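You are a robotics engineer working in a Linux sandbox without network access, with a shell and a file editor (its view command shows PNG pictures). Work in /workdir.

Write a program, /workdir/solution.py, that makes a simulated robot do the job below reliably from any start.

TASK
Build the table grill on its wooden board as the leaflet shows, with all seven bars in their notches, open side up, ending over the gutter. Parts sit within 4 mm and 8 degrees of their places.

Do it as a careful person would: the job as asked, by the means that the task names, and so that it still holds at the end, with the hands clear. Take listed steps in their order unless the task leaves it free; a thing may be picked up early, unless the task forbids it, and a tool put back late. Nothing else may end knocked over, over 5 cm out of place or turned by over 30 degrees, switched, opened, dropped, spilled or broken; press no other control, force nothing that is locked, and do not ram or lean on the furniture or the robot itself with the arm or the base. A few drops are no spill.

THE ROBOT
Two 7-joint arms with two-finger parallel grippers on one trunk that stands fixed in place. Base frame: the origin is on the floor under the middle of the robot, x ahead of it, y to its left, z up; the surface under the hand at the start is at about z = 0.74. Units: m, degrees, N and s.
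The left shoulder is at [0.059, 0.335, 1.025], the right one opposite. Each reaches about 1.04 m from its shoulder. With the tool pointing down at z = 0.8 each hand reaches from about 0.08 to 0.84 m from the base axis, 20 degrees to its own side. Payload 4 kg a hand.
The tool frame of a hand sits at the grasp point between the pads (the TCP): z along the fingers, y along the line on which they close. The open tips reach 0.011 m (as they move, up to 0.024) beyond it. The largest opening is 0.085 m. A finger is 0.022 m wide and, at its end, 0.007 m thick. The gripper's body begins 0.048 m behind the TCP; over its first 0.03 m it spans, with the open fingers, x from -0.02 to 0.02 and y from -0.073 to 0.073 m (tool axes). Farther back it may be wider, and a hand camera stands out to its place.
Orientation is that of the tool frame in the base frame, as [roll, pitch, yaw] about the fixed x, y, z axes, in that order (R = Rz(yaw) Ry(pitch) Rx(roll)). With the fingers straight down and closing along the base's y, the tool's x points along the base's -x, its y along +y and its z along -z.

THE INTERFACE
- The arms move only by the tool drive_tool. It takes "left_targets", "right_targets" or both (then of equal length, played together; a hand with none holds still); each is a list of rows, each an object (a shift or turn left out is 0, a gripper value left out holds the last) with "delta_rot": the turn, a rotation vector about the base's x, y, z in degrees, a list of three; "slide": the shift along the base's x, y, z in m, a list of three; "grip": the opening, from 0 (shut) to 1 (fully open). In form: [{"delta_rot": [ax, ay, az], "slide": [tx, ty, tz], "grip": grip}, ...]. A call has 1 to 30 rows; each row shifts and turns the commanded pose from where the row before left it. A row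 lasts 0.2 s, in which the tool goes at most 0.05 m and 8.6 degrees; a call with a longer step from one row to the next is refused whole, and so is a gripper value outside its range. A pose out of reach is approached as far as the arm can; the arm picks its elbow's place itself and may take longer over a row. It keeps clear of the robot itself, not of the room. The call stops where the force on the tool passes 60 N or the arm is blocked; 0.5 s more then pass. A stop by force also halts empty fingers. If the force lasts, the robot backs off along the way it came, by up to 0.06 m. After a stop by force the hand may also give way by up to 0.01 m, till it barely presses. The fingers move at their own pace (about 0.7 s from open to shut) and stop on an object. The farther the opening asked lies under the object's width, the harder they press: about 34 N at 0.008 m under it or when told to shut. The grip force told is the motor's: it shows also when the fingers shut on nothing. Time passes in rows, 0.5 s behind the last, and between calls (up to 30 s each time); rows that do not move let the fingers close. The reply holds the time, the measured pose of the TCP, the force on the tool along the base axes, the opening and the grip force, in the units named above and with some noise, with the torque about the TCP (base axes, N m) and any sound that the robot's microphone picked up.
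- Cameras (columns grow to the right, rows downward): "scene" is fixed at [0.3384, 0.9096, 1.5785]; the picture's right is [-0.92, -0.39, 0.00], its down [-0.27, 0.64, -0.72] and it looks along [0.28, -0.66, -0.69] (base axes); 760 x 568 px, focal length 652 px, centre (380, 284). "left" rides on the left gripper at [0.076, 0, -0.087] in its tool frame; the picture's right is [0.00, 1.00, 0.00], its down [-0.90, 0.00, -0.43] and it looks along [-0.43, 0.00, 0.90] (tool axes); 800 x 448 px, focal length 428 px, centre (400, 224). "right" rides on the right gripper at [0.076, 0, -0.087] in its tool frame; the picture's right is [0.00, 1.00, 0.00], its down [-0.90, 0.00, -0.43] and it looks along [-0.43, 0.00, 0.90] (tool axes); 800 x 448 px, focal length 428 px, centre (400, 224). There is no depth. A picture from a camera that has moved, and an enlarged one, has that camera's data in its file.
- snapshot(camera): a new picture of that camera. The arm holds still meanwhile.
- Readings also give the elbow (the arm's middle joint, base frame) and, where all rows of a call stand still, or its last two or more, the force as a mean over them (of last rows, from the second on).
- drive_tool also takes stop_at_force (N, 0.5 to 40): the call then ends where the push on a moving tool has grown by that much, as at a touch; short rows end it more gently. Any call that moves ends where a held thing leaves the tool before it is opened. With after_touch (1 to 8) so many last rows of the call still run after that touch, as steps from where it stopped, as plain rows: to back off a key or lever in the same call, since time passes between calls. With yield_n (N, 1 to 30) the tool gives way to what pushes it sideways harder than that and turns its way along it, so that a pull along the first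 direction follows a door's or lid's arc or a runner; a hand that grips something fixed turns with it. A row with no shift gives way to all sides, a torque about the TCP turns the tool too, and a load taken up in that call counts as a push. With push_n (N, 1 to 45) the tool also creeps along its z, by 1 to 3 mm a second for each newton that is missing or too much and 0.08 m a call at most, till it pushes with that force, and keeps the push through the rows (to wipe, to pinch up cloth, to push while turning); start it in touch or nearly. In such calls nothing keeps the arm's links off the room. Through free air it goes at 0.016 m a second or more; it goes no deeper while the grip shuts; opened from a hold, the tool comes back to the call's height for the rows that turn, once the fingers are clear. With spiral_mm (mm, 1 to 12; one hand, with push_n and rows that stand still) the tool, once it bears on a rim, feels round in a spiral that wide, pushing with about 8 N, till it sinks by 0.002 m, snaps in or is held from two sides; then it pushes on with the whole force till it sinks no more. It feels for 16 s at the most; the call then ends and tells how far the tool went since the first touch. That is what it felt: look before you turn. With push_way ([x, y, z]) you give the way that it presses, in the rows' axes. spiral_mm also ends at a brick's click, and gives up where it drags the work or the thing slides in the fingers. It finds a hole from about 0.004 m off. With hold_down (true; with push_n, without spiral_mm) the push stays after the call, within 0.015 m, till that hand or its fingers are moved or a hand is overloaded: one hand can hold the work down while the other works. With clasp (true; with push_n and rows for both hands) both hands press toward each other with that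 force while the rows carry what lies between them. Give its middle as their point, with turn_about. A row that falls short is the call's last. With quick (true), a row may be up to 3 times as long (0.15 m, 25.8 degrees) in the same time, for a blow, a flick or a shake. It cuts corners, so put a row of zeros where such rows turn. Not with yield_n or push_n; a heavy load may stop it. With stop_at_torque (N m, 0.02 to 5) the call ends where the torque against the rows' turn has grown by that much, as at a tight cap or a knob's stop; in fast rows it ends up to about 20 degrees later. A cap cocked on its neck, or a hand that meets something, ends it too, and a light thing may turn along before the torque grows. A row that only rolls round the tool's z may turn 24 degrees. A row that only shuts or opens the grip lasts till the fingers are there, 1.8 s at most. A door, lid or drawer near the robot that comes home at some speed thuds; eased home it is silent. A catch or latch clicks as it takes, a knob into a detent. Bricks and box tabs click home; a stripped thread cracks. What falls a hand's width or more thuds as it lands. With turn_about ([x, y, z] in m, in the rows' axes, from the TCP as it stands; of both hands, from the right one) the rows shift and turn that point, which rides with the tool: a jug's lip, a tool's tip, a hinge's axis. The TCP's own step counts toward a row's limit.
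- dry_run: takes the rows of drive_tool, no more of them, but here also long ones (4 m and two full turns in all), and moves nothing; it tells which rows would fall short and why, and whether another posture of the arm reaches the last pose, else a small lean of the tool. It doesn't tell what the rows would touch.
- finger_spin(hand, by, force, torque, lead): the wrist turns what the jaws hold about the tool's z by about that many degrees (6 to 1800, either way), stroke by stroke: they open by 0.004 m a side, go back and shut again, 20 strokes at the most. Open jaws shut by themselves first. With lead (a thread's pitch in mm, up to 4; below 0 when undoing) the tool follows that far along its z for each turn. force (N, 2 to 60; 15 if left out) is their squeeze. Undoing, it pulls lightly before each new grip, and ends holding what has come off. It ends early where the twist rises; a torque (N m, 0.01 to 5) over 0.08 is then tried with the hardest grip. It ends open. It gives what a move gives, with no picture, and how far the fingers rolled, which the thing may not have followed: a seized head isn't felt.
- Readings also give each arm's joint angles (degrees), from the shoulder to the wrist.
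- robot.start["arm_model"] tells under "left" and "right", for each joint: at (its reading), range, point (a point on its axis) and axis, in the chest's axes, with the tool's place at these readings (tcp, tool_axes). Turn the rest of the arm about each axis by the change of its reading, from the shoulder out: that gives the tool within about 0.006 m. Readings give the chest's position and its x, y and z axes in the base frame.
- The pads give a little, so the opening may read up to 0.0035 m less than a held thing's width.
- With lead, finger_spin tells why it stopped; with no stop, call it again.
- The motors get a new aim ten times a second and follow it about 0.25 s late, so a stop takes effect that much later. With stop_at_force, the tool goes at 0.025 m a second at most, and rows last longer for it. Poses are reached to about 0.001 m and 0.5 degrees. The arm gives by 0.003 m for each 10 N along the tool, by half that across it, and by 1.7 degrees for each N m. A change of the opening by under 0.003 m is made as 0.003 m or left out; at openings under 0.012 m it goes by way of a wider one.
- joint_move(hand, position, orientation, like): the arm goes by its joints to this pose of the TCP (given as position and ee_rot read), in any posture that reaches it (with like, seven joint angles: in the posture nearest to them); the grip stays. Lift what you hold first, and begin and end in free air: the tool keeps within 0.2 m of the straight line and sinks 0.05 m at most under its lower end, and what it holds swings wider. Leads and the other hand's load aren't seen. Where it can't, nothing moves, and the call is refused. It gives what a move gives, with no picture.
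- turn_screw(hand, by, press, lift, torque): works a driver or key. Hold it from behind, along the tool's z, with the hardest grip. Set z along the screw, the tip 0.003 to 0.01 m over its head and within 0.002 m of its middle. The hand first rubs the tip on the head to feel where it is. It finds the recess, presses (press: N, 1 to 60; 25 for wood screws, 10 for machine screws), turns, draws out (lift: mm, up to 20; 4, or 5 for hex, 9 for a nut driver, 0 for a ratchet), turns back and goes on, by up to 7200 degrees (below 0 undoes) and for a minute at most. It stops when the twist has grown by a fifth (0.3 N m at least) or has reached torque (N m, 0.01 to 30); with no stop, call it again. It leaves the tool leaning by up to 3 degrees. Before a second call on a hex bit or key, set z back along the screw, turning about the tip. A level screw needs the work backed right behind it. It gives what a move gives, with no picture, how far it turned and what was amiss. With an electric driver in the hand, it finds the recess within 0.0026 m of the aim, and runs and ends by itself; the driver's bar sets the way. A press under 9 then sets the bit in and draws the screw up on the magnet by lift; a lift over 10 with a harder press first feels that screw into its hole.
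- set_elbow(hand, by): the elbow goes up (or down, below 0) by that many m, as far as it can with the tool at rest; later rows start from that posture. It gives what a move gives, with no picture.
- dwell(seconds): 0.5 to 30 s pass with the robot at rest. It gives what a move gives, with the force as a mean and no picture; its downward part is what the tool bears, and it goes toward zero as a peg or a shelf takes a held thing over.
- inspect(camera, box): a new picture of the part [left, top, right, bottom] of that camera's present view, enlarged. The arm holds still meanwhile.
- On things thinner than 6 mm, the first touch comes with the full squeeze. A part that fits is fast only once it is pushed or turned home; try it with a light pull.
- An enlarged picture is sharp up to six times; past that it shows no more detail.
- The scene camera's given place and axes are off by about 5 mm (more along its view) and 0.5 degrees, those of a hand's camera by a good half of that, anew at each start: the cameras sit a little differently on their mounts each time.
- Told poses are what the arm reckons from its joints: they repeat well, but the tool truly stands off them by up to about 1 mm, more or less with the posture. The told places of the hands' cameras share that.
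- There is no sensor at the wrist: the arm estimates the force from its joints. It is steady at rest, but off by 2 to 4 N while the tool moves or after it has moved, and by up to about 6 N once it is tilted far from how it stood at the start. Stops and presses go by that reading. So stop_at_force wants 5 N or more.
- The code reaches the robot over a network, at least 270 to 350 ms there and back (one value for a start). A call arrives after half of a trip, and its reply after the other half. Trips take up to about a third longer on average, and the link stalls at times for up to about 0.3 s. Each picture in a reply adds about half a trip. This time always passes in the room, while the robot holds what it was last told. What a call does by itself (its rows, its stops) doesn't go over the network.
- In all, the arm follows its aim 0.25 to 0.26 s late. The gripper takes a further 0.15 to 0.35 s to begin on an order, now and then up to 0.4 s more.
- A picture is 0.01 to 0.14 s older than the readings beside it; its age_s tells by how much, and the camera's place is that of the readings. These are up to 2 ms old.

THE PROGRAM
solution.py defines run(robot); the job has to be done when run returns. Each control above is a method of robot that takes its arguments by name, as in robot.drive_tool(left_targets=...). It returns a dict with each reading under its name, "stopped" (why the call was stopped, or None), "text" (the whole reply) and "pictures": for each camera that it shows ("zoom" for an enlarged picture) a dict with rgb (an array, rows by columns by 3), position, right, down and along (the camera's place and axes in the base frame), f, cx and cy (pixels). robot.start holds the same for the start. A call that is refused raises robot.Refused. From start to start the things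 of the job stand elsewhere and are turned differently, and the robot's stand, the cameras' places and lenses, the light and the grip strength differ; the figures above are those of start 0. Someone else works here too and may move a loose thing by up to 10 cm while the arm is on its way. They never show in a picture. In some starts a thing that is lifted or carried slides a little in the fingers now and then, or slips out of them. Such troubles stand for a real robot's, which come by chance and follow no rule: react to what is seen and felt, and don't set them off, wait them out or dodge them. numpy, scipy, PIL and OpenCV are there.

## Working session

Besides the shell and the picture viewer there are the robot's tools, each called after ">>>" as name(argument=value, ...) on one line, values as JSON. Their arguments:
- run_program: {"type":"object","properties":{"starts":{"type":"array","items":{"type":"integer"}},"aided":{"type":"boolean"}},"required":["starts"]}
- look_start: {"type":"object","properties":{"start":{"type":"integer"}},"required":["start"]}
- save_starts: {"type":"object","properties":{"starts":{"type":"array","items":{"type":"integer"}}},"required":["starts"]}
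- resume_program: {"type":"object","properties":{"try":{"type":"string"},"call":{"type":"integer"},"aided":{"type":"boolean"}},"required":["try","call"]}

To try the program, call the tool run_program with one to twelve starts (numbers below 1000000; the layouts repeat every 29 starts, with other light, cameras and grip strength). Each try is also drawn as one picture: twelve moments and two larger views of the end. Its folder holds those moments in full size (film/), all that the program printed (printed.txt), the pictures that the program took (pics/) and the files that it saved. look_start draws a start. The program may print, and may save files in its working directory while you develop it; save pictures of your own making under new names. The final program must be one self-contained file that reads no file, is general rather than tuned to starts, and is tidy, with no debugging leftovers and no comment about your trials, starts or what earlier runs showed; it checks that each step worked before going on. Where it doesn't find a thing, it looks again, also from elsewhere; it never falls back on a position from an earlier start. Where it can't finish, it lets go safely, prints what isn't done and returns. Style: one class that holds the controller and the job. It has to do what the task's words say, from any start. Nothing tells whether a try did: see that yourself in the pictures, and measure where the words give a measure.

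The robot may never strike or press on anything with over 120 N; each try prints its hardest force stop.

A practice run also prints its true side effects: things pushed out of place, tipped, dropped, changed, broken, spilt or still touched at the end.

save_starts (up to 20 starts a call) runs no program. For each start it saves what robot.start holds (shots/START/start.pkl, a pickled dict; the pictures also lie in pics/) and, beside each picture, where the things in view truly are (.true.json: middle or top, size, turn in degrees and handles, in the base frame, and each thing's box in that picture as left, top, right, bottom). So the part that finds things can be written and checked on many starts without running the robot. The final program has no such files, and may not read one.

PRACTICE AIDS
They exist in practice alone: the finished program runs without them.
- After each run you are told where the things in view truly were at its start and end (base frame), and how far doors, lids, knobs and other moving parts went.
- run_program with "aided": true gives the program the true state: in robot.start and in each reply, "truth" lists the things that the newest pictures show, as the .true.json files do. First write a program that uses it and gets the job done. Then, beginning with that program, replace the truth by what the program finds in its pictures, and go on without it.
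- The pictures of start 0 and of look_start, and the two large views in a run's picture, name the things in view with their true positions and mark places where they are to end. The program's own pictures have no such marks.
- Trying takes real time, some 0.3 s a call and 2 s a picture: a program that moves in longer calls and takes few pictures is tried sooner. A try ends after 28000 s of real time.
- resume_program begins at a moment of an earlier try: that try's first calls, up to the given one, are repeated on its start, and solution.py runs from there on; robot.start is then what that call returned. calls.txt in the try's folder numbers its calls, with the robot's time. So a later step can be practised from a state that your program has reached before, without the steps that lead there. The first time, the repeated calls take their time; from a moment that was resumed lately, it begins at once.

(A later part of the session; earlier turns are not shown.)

```bash
cd /workdir && cat src/p3_find.py src/p4_arms.py
```

```text
# ---------------------------------------------------------------- finding things on the table

CELL, LAYER = 0.002, 0.004
GRID_X, GRID_Y = np.arange(0.26, 1.1, CELL), np.arange(-0.74, 0.82, CELL)
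STEEL, WARM, ODD, WHITE = range(BINS, BINS + 4)
COLOURS = dict(board=WARM, pan=ODD, leaflet=WHITE, ember=ODD, gutter=ODD, full_rack=ODD, rail=STEEL, bar=STEEL, leg=STEEL)
RESTS = dict(leg=[LEVEL, LYING], bar=[LEVEL, ON_SIDE, UPSIDE_DOWN, turn("x", 56)], gutter=[LEVEL, ON_SIDE, UPSIDE_DOWN],
             rail=[ON_SIDE])


def ramp(value, low, high):
    return np.clip((value - low) / (high - low), 0, 1)


def colour_maps(view):
    """For each pixel how like steel it is, how much warmer than the table, how unlike the table and how white."""
    smooth = cv2.GaussianBlur(view.rgb.astype(np.float32), (0, 0), 1.0)
    warmth, light = np.log((smooth[..., 0] + 14) / (smooth[..., 2] + 14)), smooth[..., 1]
    wood = (light > np.median(light)) & (warmth > 0.2)
    warmth, light = (image / np.median(image[wood] if wood.any() else image) for image in (warmth, light))
    grey, warm = ramp(warmth, 0.75, 0.45), ramp(warmth, 1.25, 1.6)
    narrow = ramp(light / cv2.morphologyEx(light + 0.02, cv2.MORPH_CLOSE, np.ones((35, 35), np.uint8)), 0.75, 0.45)
    return [np.maximum(grey, narrow * (1 - warm)), warm, np.max([grey, warm, ramp(light, 0.75, 0.5)], 0),
            grey * ramp(light, 0.6, 0.9)]


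def clue_maps(view):
    """The view's nearness to edges (by direction, less what clutter gives) and its colours."""
    nearness = np.exp(-0.5 * (np.arange(256, dtype=np.float32) / 8) ** 2)
    edges = 0.4 * nearness[view.distances[0]] + 0.6 * nearness[view.distances[1]]
    maps = [np.clip(image - 0.5 * cv2.blur(image, (61, 61)), 0, 1) for image in edges] + colour_maps(view)
    return (255 * np.array(maps)).astype(np.uint8)


def uncovered(view, blockers):
    """Which of the view's pixels show none of these shapes."""
    clear = np.ones(view.rgb.shape[:2], np.uint8)
    for shape, pose in view.blockers + blockers:
        for piece in shape.pieces:
            points = carry(inverse(view.eye) @ pose, piece)
            if points[:, 2].min() > 0.02:
                cv2.fillConvexPoly(clear, cv2.convexHull(project(view, points).astype(np.int32)), 0)
    clear[[0, -1]] = clear[:, [0, -1]] = 0
    return cv2.erode(clear, np.ones((5, 5), np.uint8))


def clues_at(layers, height):
    """The views' clues, brought to the level plane at this height and averaged: [kind of clue, x, y]."""
    total = np.zeros((BINS + 4, len(GRID_X), len(GRID_Y)), np.uint16)
    seen = np.zeros(total.shape[1:], np.float32)
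    angles = np.arange(BINS) * np.pi / BINS
    for view, maps, clear in layers:
        back = inverse(view.eye)
        points = carry(back, np.stack(np.broadcast_arrays(GRID_X[::8, None], GRID_Y[::8], height), -1))
        rough = project(view, points)
        inside = np.argwhere(((rough > -40) & (rough < view.size + 40)).all(-1))
        if not len(inside):
            continue
        area = tuple(slice(8 * low, 8 * high + 1) for low, high in zip(inside.min(0), inside.max(0)))
        points = carry(back, np.stack(np.broadcast_arrays(GRID_X[area[0], None], GRID_Y[area[1]], height), -1))
        column, row = np.moveaxis(np.rint(project(view, points)).clip(0, view.size - 1).astype(np.int32), -1, 0)
        weight = clear[row, column]
        flat, slope = row * view.size[0] + column, (points[::8, ::8, :2] / points[::8, ::8, 2:]).astype(np.float32)
        for k, way in enumerate(np.c_[-np.sin(angles), np.cos(angles), 0 * angles] @ back[:3, :3].T):
            along = way[:2] - slope * way[2]
            bins = np.rint(np.arctan2(-along[..., 0], along[..., 1]) / np.pi * BINS).astype(np.int32) % BINS
            bins = cv2.resize(bins, flat.shape[::-1], interpolation=cv2.INTER_NEAREST)
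            total[(k,) + area] += maps.ravel()[bins * clear.size + flat] * weight
        total[(slice(BINS, None),) + area] += maps[BINS:, row, column] * weight
        seen[area] += weight
    return (total / (seen + 0.3)).astype(np.uint8)


def resting(kind, axes):
    """The shape's pose when it lies on the table's origin with these axes."""
    return shift(z=TABLE - carry(axes, SHAPES[kind].hull)[:, 2].min()) @ axes


def template(shape, pose):
    """What the shape shows from above: points on its edges with their directions, and points on its top."""
    eye = frame((0, 0, 3), DOWN)
    above = SimpleNamespace(eye=eye, f=1000, centre=np.zeros(2) + 500, size=np.zeros(2) + 1000, blockers=[])
    index, _, weights = visible_edges(above, shape, inverse(eye) @ pose, [])
    ceiling = carry(pose, shape.hull)[:, 2].min() + 0.085
    low = carry(pose, shape.points[index])[:, 2] < ceiling
    index, weights = index[low], weights[low]
    ways = shape.tangents[index] @ pose[:3, :3].T
    angles = np.arctan2(-ways[:, 0], ways[:, 1])
    bins = np.rint(angles / np.pi * BINS).astype(int) % BINS
    chance = weights ** 2 / np.sqrt(np.bincount(bins, weights ** 2)[bins] + 10)
    pick = np.searchsorted(np.cumsum(chance), (np.arange(72) + 0.5) / 72 * chance.sum())
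    inner = carry(pose, shape.inner)
    top = inner[~hidden(carry(inverse(eye), inner + 3 * MM * UP), shape, inverse(eye) @ pose)
                & (inner[:, 2] < ceiling)]
    return carry(pose, shape.points[index[pick]]), angles[pick], top[:24]


def candidates(clues, kind, pose, yaws, area):
    """The poses, turned and shifted over the area, at which the clues speak most for the thing, with their scores."""
    points, angles, top = template(SHAPES[kind], pose)
    margin = int(np.linalg.norm(np.vstack([points, top])[:, :2], axis=1).max() / CELL) + 2
    best, best_yaw = (np.zeros(area.shape, np.float32) for _ in range(2))

    def gather(spots, channels, yaw):
        total = np.zeros(np.add(best.shape, 2 * margin), np.uint16)
        for (i, j), z, channel in zip(margin - np.rint(carry(turn("z", yaw), spots)[:, :2] / CELL).astype(int),
                                      spots[:, 2], channels):
            total[i:i + len(GRID_X), j:j + len(GRID_Y)] += clues(round((z - TABLE) / LAYER))[channel]
        return total[margin:-margin, margin:-margin] / np.float32(255 * len(spots))

    for yaw in yaws:
        score = gather(points, np.rint((angles / np.pi + yaw / 180) * BINS).astype(int) % BINS, yaw)
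        if kind in COLOURS:
            score *= 0.04 + gather(top, [COLOURS[kind]] * len(top), yaw)
        best_yaw[score > best] = yaw
        np.maximum(best, score, out=best)
    peaks = np.argwhere((best == cv2.dilate(best, np.ones((7, 7), np.uint8))) & (best > 0.06) & area)
    peaks = peaks[np.argsort(-best[tuple(peaks.T)])[:80]]
    return [(best[i, j], shift(GRID_X[i], GRID_Y[j]) @ turn("z", best_yaw[i, j]) @ pose) for i, j in peaks]


def table_area(views):
    """Which cells of the grid lie on the table: the hull of the largest patch of bare wood."""
    layers = [(view, 255 - view.clues, uncovered(view, [])) for view in views]
    bare = cv2.morphologyEx((clues_at(layers, TABLE)[ODD] > 140).astype(np.uint8), cv2.MORPH_OPEN, np.ones((3, 3)))
    patches = cv2.findContours(cv2.dilate(bare, np.ones((7, 7))), cv2.RETR_EXTERNAL, cv2.CHAIN_APPROX_SIMPLE)[0]
    area = np.zeros(bare.shape, np.uint8)
    if patches:
        cv2.fillConvexPoly(area, cv2.convexHull(max(patches, key=cv2.contourArea)), 1)
    return cv2.erode(area, np.ones((7, 7))) > 0


def yaws_for(kind, axes):
    if kind == "leg":
        return [0] if axes is LEVEL else range(0, 180, 10)
    if kind == "leaflet":
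        return range(-135, -44, 2)
    return range(0, 360 if kind == "pan" or axes is ON_SIDE else 180, 3)


def thing_at(kind, pose, score=1.0):
    return SimpleNamespace(kind=kind, pose=pose, score=score, seat=None, fetched=False)


def outlines(things):
    return [(SHAPES[thing.kind], thing.pose) for thing in things]


def overlaps(kind, pose, things, slack=0.0):
    """Whether a thing at this pose would reach into one of the things, by more than errors (and slack, in mm) explain."""
    return any(gap(SOLIDS[kind], pose, SOLIDS[thing.kind], thing.pose, 0) / MM + slack
               < (-1.2 if thing.kind in ("pan", "ember", "gutter", "rail", "leaflet") else -3) for thing in things)


def find(views, wanted, known, area, height=0.0):
    """Up to wanted[kind] things of each kind that rest this high over the area, clear of all other things."""
    layers = [(view, view.clues, uncovered(view, outlines(known))) for view in views]
    clues = lru_cache(None)(lambda level: clues_at(layers, TABLE + LAYER * level))
    queue = [(-score, 0, kind, pose, score) for kind in wanted if wanted[kind]
             for axes in RESTS.get(kind, [LEVEL])[:2 if kind == "leg" else 1]
             for score, pose in candidates(clues, kind, shift(z=height) @ resting(kind, axes), yaws_for(kind, axes), area)]
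    found = []
    while queue:
        queue.sort(key=lambda entry: -entry[0])
        rank, fitted, kind, pose, score = queue.pop()
        if sum(thing.kind == kind for thing in found) == wanted[kind] or -rank < 0.07:
            continue
        if overlaps(kind, pose, known + found, 0 if fitted else 1.3):
            continue
        if fitted:
            found.append(thing_at(kind, pose, -rank))
        else:
            result = fit_pose(views, SHAPES[kind], pose, spread(3, 3, yaw=2), outlines(known + found), frame(pose[:3, 3]))
            queue.append((-score * ramp(result.quality, 0.2, 0.55), 1, kind, result.pose, score))
    return found


# ---------------------------------------------------------------- the arms' reach

SIDE = dict(left=1, right=-1)
OTHER = dict(left="right", right="left")
SHOULDER = {hand: np.array([0.059, 0.335 * side, 1.025]) for hand, side in SIDE.items()}
UPPER_ARM, FOREARM, WRIST, SPAN = 0.4208, 0.3143, 0.3095, 0.722
DOWN = np.diag([-1.0, 1.0, -1.0])
MOUNT = frame((0.076, 0, -0.087), np.array([(0, 1, 0), (-0.903, 0, -0.42964), (-0.42964, 0, 0.903)]).T)


def wrist_of(hand, poses):
    """Where the wrist stands, seen from the shoulder."""
    return poses[..., :3, 3] - WRIST * poses[..., :3, 2] - SHOULDER[hand]


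def yaw_of(hand, poses):
    """The yaw in the middle of the last joint's range, and how far the tool is turned from it."""
    x, z = poses[..., :3, 0], poses[..., :3, 2]
    level = x + x[..., 2:] / (1.0001 - z[..., 2:]) * z
    wrist = wrist_of(hand, poses)
    middle = np.degrees(np.arctan2(wrist[..., 1], wrist[..., 0])) - 20 * SIDE[hand] + 180
    return middle, (np.degrees(np.arctan2(-level[..., 1], -level[..., 0])) - middle + 180) % 360 - 180


def strain(hand, poses):
    """How near tool poses are to the arm's limits: about 0 at ease, about 1 near one, infinite beyond."""
    wrist = wrist_of(hand, poses)
    span, way = np.linalg.norm(wrist, axis=-1, keepdims=True), unit(wrist)
    along = (UPPER_ARM ** 2 - FOREARM ** 2 + span ** 2) / (2 * span)
    elbow = along * way + np.sqrt(np.maximum(UPPER_ARM ** 2 - along ** 2, 0)) * unit(UP - way[..., 2:] * way)
    bend = np.degrees(np.arccos((unit(wrist - elbow) * poses[..., :3, 2]).sum(-1).clip(-1, 1)))
    shoulder = np.degrees(np.arctan2((elbow[..., :2] * unit(wrist[..., :2])).sum(-1), elbow[..., 2]))
    lean = np.degrees(np.arccos(-poses[..., 2, 2].clip(-1, 1)))
    across = -SIDE[hand] * poses[..., 1, 3]
    shares = np.array([(span[..., 0] - 0.68) / (SPAN - 0.68), (bend - 95) / 18, (35 - bend) / 22, (25 - shoulder) / 18,
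                       lean / 62, (np.abs(yaw_of(hand, poses)[1]) - 90) / 58, across / 0.2]).clip(0)
    return np.where(shares.max(0) > 1, np.inf, (shares ** 2).sum(0))


def to_posture(hand, pose, last_joint=0.0):
    """A tool pose as its position, its lean (two angles) and its yaw, counted as the last joint turns."""
    way = pose[:3, 2]
    lean = unit((way[1], -way[0], 0)) * np.degrees(np.arccos(np.clip(-way[2], -1, 1)))
    middle, yaw = yaw_of(hand, pose)
    return np.r_[pose[:3, 3], lean[:2], middle + yaw + 360 * np.round((-SIDE[hand] * last_joint - yaw) / 360)]


def from_posture(posture):
    return twist(np.r_[posture[:3], np.radians(posture[3:5]), 0]) @ turn("z", posture[5]) @ frame(axes=DOWN)


def between(start, end, step=0.04, angle=7.0):
    """The poses of a straight move between two postures, from the first step to the end."""
    way = end - start
    count = int(np.ceil(max(np.linalg.norm(way[:3]) / step, np.linalg.norm(way[3:]) / angle, 1e-6)))
    return [from_posture(start + way * k / count) for k in range(1, count + 1)]


def within_reach(hand, pose):
    """The pose, drawn level towards the shoulder as far as the arm needs."""
    wrist = wrist_of(hand, pose)
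    excess = np.linalg.norm(wrist[:2]) - np.sqrt(SPAN ** 2 - wrist[2] ** 2)
    return shift(*-max(excess, 0) * unit(wrist[:2])) @ pose


def aimed(eye, target, side):
    """The tool pose that points the hand's camera from eye at target, with the camera on this side of the hand."""
    along = unit(np.subtract(target, eye))
    right = unit(np.cross(along, side))
    return frame(eye, np.c_[right, np.cross(along, right), along]) @ inverse(MOUNT)


SIGHTS = np.array([aimed((0, 0, 0), turn("yz", (slant, bearing))[:3, :3] @ -UP, turn("z", side)[:3, 0]) for slant in (0, 12, 24, 36)
                   for bearing in range(0, 360, 30 if slant else 360) for side in range(0, 360, 20)])


def viewpoint(hand, target, distance, way, near):
    """An easy tool pose, turned much as the pose near, whose camera looks at the target about along this way."""
    poses, along = SIGHTS.copy(), (SIGHTS @ MOUNT)[:, :3, 2]
    poses[:, :3, 3] += target - distance * along
    costs = (np.minimum(strain(hand, poses), 9 + 30 * np.linalg.norm(wrist_of(hand, poses), axis=1))
             + 30 * (1 - along @ unit(way)) + np.abs(yaw_of(hand, poses)[1] - yaw_of(hand, near)[1]) / 100)
    return poses[np.argmin(costs)]


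def rows_along(start, poses):
    return [dict(slide=(b[:3, 3] - a[:3, 3]).tolist(), delta_rot=rotation_between(a, b).tolist())
            for a, b in zip([start] + poses, poses)]


# ---------------------------------------------------------------- grasps

def site(point, width, bites, cost=0.0, roll=0, tilts=range(-60, 61, 10)):
    """A place to grip (mm) from above, or from a side turned by roll; bites are how far the tips pass it."""
    return SimpleNamespace(pose=shift(*np.multiply(point, MM)) @ turn("x", roll) @ frame(axes=DOWN), width=width,
                           bites=bites, cost=cost, tilts=tilts)


SLIGHT = range(-40, 41, 20)
SITES = dict(
    leg=[site((0, 0, 8), 19, (14, 7)),
         site((0, 0, 10), 19, (4, 2, 0.5), 0.5, tilts=(-55, -50, -45, -40, -35, 35, 40, 45, 50, 55))]
    + [site((0, 0, z), 19, (7.5, 5, 3), 0.5 + z / 15, tilts=(-90, 90)) for z in (0, 3, 14)]
    + [site((x, 0, 0), 64, (5.5,), abs(x) / 8, 90, (0,)) for x in (0, -4, 4, -8, 8)],
    pan=[site((x, y, z), 3, (24, 16), cost + abs(x) / 25) for x in (0, -20, 20) for y, z, cost in ((-78.7, 44, 0), (78.7, 74, 0.3))],
    ember=[site((x, y, 18), 3, (11, 6), abs(x) / 40) for x in (0, -20, 20) for y in (-40.5, 40.5)],
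    gutter=[site((x, y, 15), 2.5, (9, 6, 3), abs(x) / 50) for x in (0, -20, 20, -45, 45) for y in (-11.75, 11.75)]
    + [site((x, 0, 10), width, (bite, 2), abs(x) / 50, roll, SLIGHT) for x in (0, -45, 45)
       for roll, width, bite in ((0, 26, 7), (90, 20, 11), (-90, 20, 11), (180, 26, 7))],
    rail=[site((x, 0, 22), 4, (12, 6, 0), (x / 50) ** 2) for x in (0, -16.5, 16.5, -33, 33, -49.5, 49.5, -82.5, 82.5)]
    + [site((x, 0, 17.5), 35, (0.6,), (x / 50) ** 2, roll, (0,)) for x in (-16.5, 16.5, -49.5, 49.5) for roll in (-90, 90)],
    bar=[site((x, 0, 11), 16, (5.5, 3.5, 1.5, -0.5), (x / 40) ** 2) for x in (0, -12, 12, -24, 24, -36, 36, -50, 50, -64, 64)]
    + [site((x, 0, 8), 16, (6.5, 3.5, 1), (x / 40) ** 2, roll, SLIGHT) for x in (0, -24, 24, -45, 45) for roll in (-90, 90, 180)])
SYMMETRIES = {kind: np.array([LEVEL, turn("z", 180)]) for kind in SITES}
SYMMETRIES.update(pan=np.array([LEVEL]),
                  leg=np.array([end @ turn("z", yaw) for end in (LEVEL, UPSIDE_DOWN) for yaw in range(0, 360, 15)]))
HAND_BOXES = MM * np.array([[(-20, -75, -70), (20, 75, 25)], [(-59, -75, -350), (98, 75, -70)]])
ROLLS = np.array([0, -7, 7, -12, 12, -17, 17, -22, 22, -27, 27])
MEETINGS = np.array([shift(x, y, z) @ turn("zyx", (yaw, lean, roll)) for x in (0.45, 0.58) for y in (0, -0.1, 0.1)
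                     for z in (0.96, 1.04) for yaw in (0, -30, 30) for lean in (0, -25) for roll in (0, -15, 15)])


@lru_cache(None)
def grasps_of(kind):
    """The ways to hold a part: the tool's poses in the part's frame, with their widths and costs.

    A hand may also come with a roll, to which the pads then turn the part; rolls holds these turns.
    """
    ways = [(spot, spot.pose @ turn("z", flip) @ turn("y", tilt) @ shift(z=(bite - tip_reach(spot.width)) * MM), rank)
            for spot in SITES[kind] for flip in ((0,) if kind == "leg" else (0, 180)) for tilt in spot.tilts
            for rank, bite in enumerate(spot.bites)]
    turns = np.array([turn("x", roll) for roll in ROLLS[:dict(leg=1, pan=1, rail=3).get(kind)]])
    pivots = [shift(z=0.008) if kind == "rail" else spot.pose for spot, _, _ in ways]
    spare = np.array([(spot.bites[rank] - min(spot.bites)) / spot.width for spot, _, rank in ways])
    angles = np.abs(ROLLS[:len(turns)])
    return SimpleNamespace(poses=np.array([pose for _, pose, _ in ways]), widths=[spot.width for spot, _, _ in ways],
                           costs=np.array([spot.cost + 0.25 * rank for spot, _, rank in ways]),
                           rolls=np.array([pivot @ turns @ inverse(pivot) for pivot in pivots]),
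                           roll_costs=np.where(np.sin(angles * DEG) / 2 <= spare[:, None], 0.2 * angles, np.inf))


def room_for(pose, opening, things, most=0.012):
    """How far a hand at this pose and opening (mm) stays from the things."""
    return min([most] + [gap(gripper_shape(round(opening)), pose, SOLIDS[thing.kind], thing.pose, most) for thing in things])


def near_hand(pose, things, most):
    """The things that may come this near to an open hand at this pose."""
    back = inverse(pose)
    hulls = [carry(back @ thing.pose, SOLIDS[thing.kind].hull) for thing in things]
    return [thing for thing, hull in zip(things, hulls)
            if any((hull.min(0) < high + most).all() and (hull.max(0) > low - most).all() for low, high in HAND_BOXES)]


def lowest(shape, poses):
    return (poses[..., 2, :3] @ shape.hull.T).min(-1) + poses[..., 2, 3]


def crowding(pose, width, spares, part, things):
    """The cost of a hand's nearness to things as it comes down, opens and shuts round the part, and the best opening (mm)."""
    def cost_of(room):
        return 2 * ramp(room, 0.008, 0) ** 2 + 4 * max(-room / MM, 0) if room > -2.5 * MM else np.inf

    best, things = (np.inf, None), near_hand(pose, things, 0.02)
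    shut = cost_of(room_for(pose, width, things)) if lowest(gripper_shape(round(width)), pose) > TABLE + MM else np.inf
    for rank, opening in enumerate(np.add(width, spares)):
        if (0.4 * rank + shut < best[0] and lowest(gripper_shape(round(opening)), pose) > TABLE + MM
                and room_for(pose, opening, [part], MM) > 0.5 * MM):
            cost = shut
            for rise in (0, 0.025):
                if 0.4 * rank + cost < best[0]:
                    cost = max(cost, cost_of(room_for(shift(z=rise) @ pose, opening, things)))
            best = min(best, (0.4 * rank + cost, opening), key=lambda entry: entry[0])
    return best


def options(hand, kind, tools, parts, costs, spares, things):
    """One end of a move. For each grasp it holds a floor under its cost, and finds its easiest tool pose when asked."""
    grasps = grasps_of(kind)
    costs = costs + np.maximum(strain(hand, tools), strain(hand, shift(z=0.02) @ tools)) + grasps.costs[:, None] / 2
    costs[np.abs(tools[..., 2, 1]) > 0.47] = np.inf
    things = [thing for thing in things if min(np.linalg.norm((parts - thing.pose)[:, :2, 3], axis=1)) < 0.55]

    @lru_cache(None)
    def best(g):
        way = SimpleNamespace(cost=np.inf)
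        for k in np.argsort(costs[g]):
            if costs[g, k] >= way.cost:
                break
            extra, opening = crowding(tools[g, k], grasps.widths[g], spares, thing_at(kind, parts[k]), things)
            if costs[g, k] + extra < way.cost:
                way = SimpleNamespace(cost=costs[g, k] + extra, hand=hand, tool=tools[g, k], pose=parts[k], opening=opening,
                                      width=grasps.widths[g], held=inverse(grasps.poses[g]))
        return way

    return SimpleNamespace(hand=hand, floors=costs.min(1), best=best)


def ways_to_take(hand, part, things, whim=0.0):
    """A hand's options to take the part; whim is a random cost, to come upon other ways after a failure."""
    grasps, turns = grasps_of(part.kind), SYMMETRIES[part.kind]
    aligned = (part.pose @ turns[None, :, None] @ grasps.rolls[:, None]).reshape(len(grasps.poses), -1, 4, 4)
    costs = np.tile(grasps.roll_costs, len(turns)) + whim * RANDOM.random((len(aligned), 1))
    costs[lowest(SOLIDS[part.kind], aligned) < lowest(SOLIDS[part.kind], part.pose) - 0.002] = np.inf
    return options(hand, part.kind, aligned @ grasps.poses[:, None], np.array([part.pose] * aligned.shape[1]), costs,
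                   (20, 13, 8, 5), things)


def ways_to_put(hand, kind, places, things):
    """A hand's options to bring a part to one of the places (cost, pose)."""
    ends = np.array([pose @ symmetry for _, pose in places for symmetry in SYMMETRIES[kind]])
    costs = np.repeat([cost for cost, _ in places], len(SYMMETRIES[kind]))
    return options(hand, kind, ends @ grasps_of(kind).poses[:, None], ends, costs, (12, 7, 4), things)


def plan_carry(takes, puts, bound):
    """The easiest move with one hand, if it costs less than bound."""
    plan, floors = None, takes.floors + puts.floors
    for tries, g in enumerate(np.argsort(floors)):
        if floors[g] + 0.02 * tries >= bound:
            break
        if puts.best(g).cost + takes.floors[g] < bound and puts.best(g).cost + takes.best(g).cost < bound:
            bound = takes.best(g).cost + puts.best(g).cost
            plan = SimpleNamespace(cost=bound, take=takes.best(g), put=puts.best(g), meeting=None)
    return plan


def meeting_for(kind, take, put, things):
    """The cost and the part's pose at which one hand best gives it to the other."""
    a, b = inverse(take.held), inverse(put.held)
    if gap(gripper_shape(round(take.width + 12)), a, gripper_shape(round(put.width + 24)), b, 0.012) < 0.012:
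        return np.inf, None
    across = unit(carry(a, -WRIST * UP) - carry(b, -WRIST * UP)) * SIDE[take.hand]
    ahead = unit(np.cross(a[:3, 2] + b[:3, 2], across))
    poses = MEETINGS @ inverse(frame((a + b)[:3, 3] / 2, np.c_[ahead, across, np.cross(ahead, across)]))
    costs = strain(take.hand, poses @ a) + strain(put.hand, poses @ b) + 3 * poses[:, 2, 3]
    for k in np.argsort(costs)[:20]:
        if (min(room_for(poses[k] @ hold, 50, things, 0.04) for hold in (a, b)) >= 0.04
                and all(gap(SOLIDS[kind], poses[k], SOLIDS[thing.kind], thing.pose, 0.04) >= 0.04 for thing in things)):
            return costs[k], poses[k]
    return np.inf, None


def plan_handover(kind, takes, puts, things, bound):
    """The easiest move in which one hand takes a long part and the other puts it, if it costs less than bound."""
    holds, plan = grasps_of(kind).poses, None
    givers, takers = (np.flatnonzero(np.isfinite(ways.floors)) for ways in (takes, puts))
    floors = takes.floors[givers, None] + puts.floors[takers] + 3
    for back, least in ((-0.015, 0.045), (0.05, 0.08), (0.11, 0.125), (0.25, 0.2)):
        points = holds[:, :3, 3] - back * holds[:, :3, 2]
        floors[np.linalg.norm(points[givers, None] - points[takers], axis=-1) < least] = np.inf
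    tries = 0
    for k in np.argsort(floors, None):
        if floors.flat[k] >= bound or tries == 200:
            break
        put = puts.best(takers[k % len(takers)])
        take = takes.best(givers[k // len(takers)]) if put.cost < bound else put
        if take.cost + put.cost + 3 < bound:
            tries += 1
            cost, meeting = meeting_for(kind, take, put, things)
            if take.cost + put.cost + cost < bound:
                bound = take.cost + put.cost + cost
                plan = SimpleNamespace(cost=bound, take=take, put=put, meeting=meeting)
    return plan


def plan_move(part, takes, puts, things, bound):
    """The easiest way to move a part, with each hand's options to take and to put it, if it costs less than bound."""
    plan = None
    for take, put in zip(takes, puts):
        plan = plan_carry(take, put, plan.cost if plan else bound) or plan
    if part.kind in ("gutter", "rail", "bar"):
        for take, put in zip(takes, puts[::-1]):
            plan = plan_handover(part.kind, take, put, things, plan.cost - 2 if plan else bound) or plan
    if plan:
        plan.part = part
    return plan


def free_spots(part, things, area):
    """Places at which the part could lie on the table with room around it, the nearest first."""
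    shape = SOLIDS[part.kind]
    rest = max([LEVEL] + RESTS.get(part.kind, []), key=lambda axes: max(
        (part.pose @ symmetry)[2, :3] @ axes[2, :3] for symmetry in SYMMETRIES[part.kind]))
    taken = (~area).astype(np.uint8)
    for thing in things:
        cells = (carry(thing.pose, SOLIDS[thing.kind].hull)[:, 1::-1] - (GRID_Y[0], GRID_X[0])) / CELL
        cv2.fillConvexPoly(taken, cv2.convexHull(np.rint(cells).astype(np.int32)), 1)
    room = CELL * cv2.distanceTransform(1 - taken, cv2.DIST_L2, 3)
    cells = np.argwhere(room[::5, ::5] > 0.025) * 5
    cells = cells[(GRID_X[cells[:, 0]] < 0.76) & (np.abs(GRID_Y[cells[:, 1]]) < 0.66)]
    spots = []
    for yaw in range(0, 180 if rest[2, 1] == 0 and part.kind != "pan" else 360, 15):
        pose = turn("z", yaw) @ resting(part.kind, rest)
        body = np.unique(np.rint(carry(pose, shape.probes)[:, :2] / (3 * CELL)).astype(int), axis=0) * 3
        under = (cells[:, None] + body).clip(0, np.subtract(room.shape, 1))
        least = room[under[..., 0], under[..., 1]].min(1)
        for (i, j), margin in zip(cells[least > 0.016], least[least > 0.016]):
            spot = shift(GRID_X[i], GRID_Y[j]) @ pose
            spots.append((np.linalg.norm((spot - part.pose)[:2, 3]) + 8 * max(0.045 - margin, 0) + max(spot[0, 3] - 0.62, 0), spot))
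    chosen = []
    for _, spot in sorted(spots, key=lambda entry: entry[0]):
        if all(np.linalg.norm((spot - other)[:2, 3]) + 0.1 * np.linalg.norm((spot - other)[:2, :3]) > 0.1 for other in chosen):
            chosen.append(spot)
            yield spot
```

```bash
cd /workdir && sed -n 1,300p src/p5_job.py
```

```text
# ---------------------------------------------------------------- the job

STEPS = dict(leg=4, pan=1, ember=1, gutter=1, rail=2, bar=7)
SEATS = dict(leg=[shift(x * MM, y * MM, 0.044) for x, y in HOLES], pan=[shift(z=0.064)], ember=[shift(z=0.003)],
             gutter=[shift(0, -0.0946, 0.027)], rail=[shift(0, y, 0.03) for y in (0.048, -0.048)],
             bar=[shift(x * MM, -0.009, 0.056) @ turn("z", 90) for x in NOTCHES])
ENTRY = dict(leg=0.012, pan=0.012, ember=0.005, gutter=0.012, rail=0.012, bar=0.009)
PLAY = dict(leg=(1, 1), pan=(1.5, 1.5), ember=(2, 2), gutter=(3, 1), rail=(1.5, 1), bar=(0, 1.5))
ENDS = dict(leg=box(0, 0, 0, 0, -32, 0), pan=box(-105, 105, -60, 60, 0, 0), ember=box(-85, 85, -42, 42, 0, 0),
            gutter=box(-111, 111, -13, 13, 0, 0), rail=box(-123, 123, 0, 0, 8, 8), bar=box(-60, 60, -4, 4, 0, 0))
ENDS = {kind: points * MM for kind, points in ENDS.items()}


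class Trouble(Exception):
    """A step did not work as planned."""


class GrillBuilder:
    """Drives the two arms and builds the grill."""

    def __init__(self, robot):
        self.robot, self.state = robot, robot.start
        self.mounts = {hand: MOUNT for hand in HANDS}
        self.things, self.area = [], None
        self.parked, self.hold, self.skew, self.setbacks = set(), None, LEVEL, 0

    # ------------------------------------------------------------ moving

    def tool(self, hand):
        angles = self.state[hand + "_ee_rot"]
        return frame(self.state[hand + "_position"], Rotation.from_euler("xyz", angles, degrees=True).as_matrix())

    def opening(self, hand):
        return self.state[hand + "_opening"] / MM

    def posture(self, hand):
        return to_posture(hand, self.tool(hand), self.state[hand + "_joint angles"][6])

    def drive(self, paths, opening=None, **options):
        """Leads the hands through their poses. With options that ask for a stop at a touch, tells if it came."""
        rows = {hand: rows_along(self.tool(hand), path) for hand, path in paths.items()}
        count = max(map(len, rows.values())) + 1
        for own in rows.values():
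            own += [dict(slide=[0, 0, 0]) for _ in range(count - len(own))]
            if opening is not None:
                own[0]["grip"] = min(opening / 85, 1)
        for first in range(0, count, 30):
            self.state = self.robot.drive_tool(**{hand + "_targets": own[first:first + 30] for hand, own in rows.items()},
                                               **options)
            if self.state["stopped"] and not options:
                raise Trouble(self.state["stopped"])
            if self.state["stopped"]:
                return True
        return False

    def off(self, hand, goal):
        """How far the tool is from a pose: in mm, with a degree counted as 2 mm."""
        here = self.tool(hand)
        return max(np.linalg.norm((goal - here)[:3, 3]) / MM, 2 * np.linalg.norm(rotation_between(here, goal)))

    def move(self, hand, goal, step=0.02, opening=None, **options):
        """A straight move."""
        return self.drive({hand: between(self.posture(hand), to_posture(hand, goal), step, 5.0)}, opening, **options)

    def settle(self, hand, goal):
        """Takes out what is left between the tool and a near pose, as far as the arm's fineness allows."""
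        for _ in range(3):
            here = self.tool(hand)
            slide, spin = (goal - here)[:3, 3], rotation_between(here, goal)
            slide, spin = slide * (np.abs(slide) > (0.55 * MM, 0.55 * MM, 0.8 * MM)), spin * (np.abs(spin) > 0.4)
            if not slide.any() and not spin.any():
                break
            self.move(hand, frame(here[:3, 3] + slide, twist(np.r_[slide, spin * DEG])[:3, :3] @ here[:3, :3]), 0.005)
        if self.off(hand, goal) > 4:
            raise Trouble(f"the {hand} hand does not get to its place")

    def stroke(self, hand, height, step, **options):
        """Goes straight up or down to this height."""
        return self.move(hand, shift(z=height - self.tool(hand)[2, 3]) @ self.tool(hand), step, **options)

    def grip(self, hand, opening):
        self.drive({hand: []}, opening)

    def route(self, hand, goal, opening=None, hold=None):
        """The lowest way up, across and down that keeps the hand, and what it holds, clear of all things."""
        start, end = self.posture(hand), to_posture(hand, goal)
        obstacles = self.others(hold and hold.part)
        shapes = [(gripper_shape(round(each)), LEVEL) for each in {self.opening(hand), opening} - {None}]
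        shapes += [(SOLIDS[hold.part.kind], hold.held)] if hold else []
        for height in np.arange(min(start[2], end[2]), 1.3, 0.015):
            a, b = (np.r_[ends[:2], max(height, ends[2]), ends[3:]] for ends in (start, end))
            across = [within_reach(hand, pose) for pose in between(a, b, 0.035, 7.0)]
            if all(lowest(shape, pose @ held) > TABLE + 0.025
                   and all(gap(shape, pose @ held, SOLIDS[thing.kind], thing.pose, 0.025) >= 0.025 for thing in obstacles)
                   for pose in [from_posture(a)] + across for shape, held in shapes):
                break
        up, down = ([within_reach(hand, pose) for pose in between(*ends, 0.025)] if abs(ends[0][2] - ends[1][2]) > MM else []
                    for ends in ((start, a), (b, end)))
        return up + across + down

    def travel(self, hand, goal, opening=None, hold=None):
        """Goes to a pose over everything on the table, with the part that the hand holds."""
        self.parked.discard(hand)
        goal = within_reach(hand, goal)
        for _ in range(3):
            self.drive({hand: self.route(hand, goal, opening, hold)}, opening)
            self.raise_elbow(hand)
            if self.off(hand, goal) < 6:
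                return
        raise Trouble(f"the {hand} hand does not get to its place")

    def raise_elbow(self, hand):
        """Brings an elbow that has wandered to one side back to the top."""
        way = unit(wrist_of(hand, self.tool(hand)))
        elbow = self.state[hand + "_elbow"] - SHOULDER[hand]
        elbow -= (elbow @ way) * way
        if np.linalg.norm(elbow) > 0.1 and unit(elbow) @ unit(UP - way[2] * way) < np.cos(35 * DEG):
            self.state = self.robot.set_elbow(hand=hand, by=0.2)

    def park(self, hand):
        """Takes the hand aside, to where its camera watches the grill."""
        if hand not in self.parked:
            middle, side = self.one("board").pose[:3, 3], SIDE[hand]
            eye = (max(middle[0] - 0.1, 0.52), side * max(0.38, side * middle[1] + 0.45), TABLE + 0.46)
            self.travel(hand, aimed(eye, middle + 0.08 * UP, (0, side, 0)), 85)
            self.parked.add(hand)

    # ------------------------------------------------------------ looking

    def view_of(self, hand, picture):
        view = make_view(picture, self.tool(hand) @ self.mounts[hand])
        view.hand, view.tool, view.opening = hand, self.tool(hand), self.opening(hand)
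        view.blockers = [(gripper_shape(round(self.opening(each)), each != hand), self.tool(each)) for each in HANDS]
        return view

    def look(self, hand):
        return self.view_of(hand, self.robot.snapshot(camera=hand)["pictures"][hand])

    def watch(self, hand):
        """An enlarged view of the grill from the parked hand."""
        return self.view_of(hand, self.robot.inspect(camera=hand, box=[200, 112, 600, 336])["pictures"]["zoom"])

    def one(self, kind):
        return next((thing for thing in self.things if thing.kind == kind), None)

    def others(self, *things):
        return [other for other in self.things if all(other is not thing for thing in things)]

    def fit_fingers(self, views):
        """Finds how each camera sits on its hand, from where it sees the finger pads."""
        for hand in HANDS:
            pads = LEVEL
            for search in (True, False):
                terms = [(view, shape, lambda x, seen=inverse(MOUNT) @ pads: seen @ twist(x), [(cover, view.tool @ pads)])
                         for view in views if view.hand == hand for shape, cover in [pads_shape(round(view.opening, 1))]]
                bare = [(SimpleNamespace(**{**vars(view), "blockers": [], "eye": view.tool @ MOUNT}), *rest)
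                        for view, *rest in terms]
                pads = pads @ twist(fit(bare, spread(4, 3, 4, 0.2, 0.15, 0.2), search))
            self.mounts[hand] = inverse(pads) @ MOUNT
        for view in views:
            view.eye = view.tool @ self.mounts[view.hand]

    def fit_skews(self, views, things):
        """Turns each camera about its fingertips until all views agree on where these things are."""
        def skew(x, hand):
            first = 3 * HANDS.index(hand)
            return twist(np.r_[0, 0, 0, x[first:first + 3]])

        def place(x, k):
            return things[k].pose @ twist((x[6 + 3 * k], x[7 + 3 * k], 0, 0, 0, x[8 + 3 * k]))

        terms = [(view, SHAPES[thing.kind],
                  lambda x, view=view, k=k: inverse(view.tool @ skew(x, view.hand) @ self.mounts[view.hand]) @ place(x, k),
                  outlines(self.others(thing))) for view in views for k, thing in enumerate(things)]
        x = fit(terms, np.r_[np.full(6, 0.4 * DEG), np.tile((2 * MM, 2 * MM, DEG), len(things))], False)
        for hand in HANDS:
            self.mounts[hand] = skew(x, hand) @ self.mounts[hand]
        for view in views:
            view.eye = view.tool @ self.mounts[view.hand]

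    def tour(self):
        """Pictures of the whole table from above, from other places after each setback."""
        views = []
        self.parked.clear()
        back, aside = ((0, 0), (0, 0), (0.05, 0.09), (0.05, -0.09))[self.setbacks % 4]
        for far, left, right in ((0, 0.42, -0.14), (1, 0.42, -0.12), (1, 0.14, -0.42), (0, 0.14, -0.42)):
            x, lean = (0.72, -32) if far else (0.59, 0)
            goals = {hand: from_posture(np.array((x - back, y + aside, 1.055, 0, lean, 180)))
                     for hand, y in zip(HANDS, (left, right))}
            self.drive({hand: self.route(hand, goal, 85) for hand, goal in goals.items()}, 85)
            for hand in HANDS:
                self.raise_elbow(hand)
            views += [self.look(hand) for hand in HANDS]
        return views

    def refit(self, views, thing, sigma, search=True):
        """Fits a thing again near its known pose; sigma holds along and about the base's axes."""
        return fit_pose(views, SHAPES[thing.kind], thing.pose, sigma, outlines(self.others(thing)),
                        frame(middle_of(thing.kind, thing.pose)), search)

    def survey(self):
        """Finds the grill as far as it is built, and all the things that lie around it."""
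        views, first = [], self.area is None
        if first:
            views = [self.view_of(hand, self.robot.start["pictures"][hand]) for hand in HANDS]
            self.drive({hand: [] for hand in HANDS}, 20)
            narrow = [self.look(hand) for hand in HANDS]
        views += self.tour()
        if first:
            self.fit_fingers(views + narrow)
        for view in views:
            view.clues = clue_maps(view)
        if first:
            self.area = table_area(views)
        self.things = self.grill()
        self.find_grill(views)
        for kinds in (("pan", "leaflet"), ("ember", "gutter", "block", "full_rack" if self.lacking("rail") else "rack"),
                      ("rail", "bar", "leg")):
            self.things += find(views, {kind: self.lacking(kind) for kind in kinds}, self.things, self.area)
            self.find_racked_rails(views)
        for thing in self.others(*self.grill()):
            thing.pose = self.refit(views, thing, spread(1.5, 1.5, yaw=0.7), False).pose

    def lacking(self, kind):
        return STEPS.get(kind, 1) - sum(thing.kind == kind for thing in self.things)

    def find_grill(self, views):
        """Checks that the grill stands where it stood, or else finds it by its board or its pan."""
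        base = self.one("pan") or self.one("board")
        seen = base and self.refit(views, base, spread(3, 3, yaw=1.5))
        if not seen or seen.quality < 0.4:
            kind, height = ("pan", base.pose[2, 3] - TABLE) if self.one("pan") else ("board", 0.0)
            found = find(views, {kind: 1}, [], self.area, height)
            if not found:
                raise Trouble(f"the grill's {kind} is not to be seen")
            seen = found[0]
            if kind == "board" and seen.pose[0, 1] < 0:
                seen.pose = seen.pose @ turn("z", 180)
        if not base:
            self.things = [seen]
            self.fit_skews(views, self.things)
            seen.pose = self.refit(views, seen, spread(1.5, 1.5, yaw=0.7), False).pose
            return
        motion = seen.pose @ inverse(base.pose)
        for thing in self.things:
            thing.pose = motion @ thing.pose

    def find_racked_rails(self, views):
        rack = self.one("full_rack")
        if rack:
            rack.kind = "rack"
            rails = [thing_at("rail", rack.pose @ shift(0, y, 0.008)) for y in (0.024, -0.024)]
            for rail in rails:
                seen = fit_pose(views, SHAPES["rail"], rail.pose, spread(3, 1, yaw=0.4), outlines(self.things))
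                rail.pose, rail.score = seen.pose, seen.quality
            rails.sort(key=lambda rail: -rail.score)
            self.things += [rail for rail in rails[:self.lacking("rail")] if rail.score > max(0.3, 0.6 * rails[0].score)]

    # ------------------------------------------------------------ the grill

    def base_for(self, kind):
        return self.one("board" if kind in ("leg", "pan") else "pan")

    def seat_pose(self, kind, seat):
        return self.base_for(kind).pose @ SEATS[kind][seat]

    def grill(self):
        return [thing for thing in self.things if thing.kind == "board" or thing.seat is not None]

    def gauge(self, hand, part, sigmas, pivot, held, skew=None):
        """Measures a part against the grill with both cameras, and puts the grill where this hand finds it.

        What is left of the hand's error comes as skew; that of an earlier gauge near by may be given.
        """
        views = [self.look(hand), self.watch(OTHER[hand])]
        known = LEVEL if skew is None else skew
        views[0].eye = inverse(known) @ views[0].eye
        bases = outlines(thing for thing in self.grill() if thing.kind in ("board", "pan") and thing is not part)
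        seen = fit_on_grill(views, bases, SHAPES[part.kind], inverse(known) @ part.pose if held else part.pose, sigmas,
                            pivot, outlines(self.others(part)), held, skew is None)
        if seen.base_quality < 0.3:
            raise Trouble("the grill is not where it was")
        back = known @ inverse(seen.error)
        level = frame(carry(back, pivot[:3, 3]) * (1, 1, 0)) @ turn("z", heading(back)) @ frame(-pivot[:3, 3] * (1, 1, 0))
        for thing in self.grill():
            thing.pose = level @ thing.pose
        seen.pose, seen.skew = level @ seen.pose, back @ inverse(level)
        return seen

    def loose(self, kind=None):
        return [thing for thing in self.things if thing.kind in STEPS and thing.seat is None and kind in (None, thing.kind)]

    def next_seat(self, kind):
        """The first free seat for this kind; for the legs the farthest one."""
        seats = set(range(STEPS[kind])) - {thing.seat for thing in self.things if thing.kind == kind}
        return max(seats, key=lambda seat: np.linalg.norm(self.seat_pose(kind, seat)[:2, 3])) if kind == "leg" else min(seats)

    def ways_to_seat(self, kind, pose, things):
```

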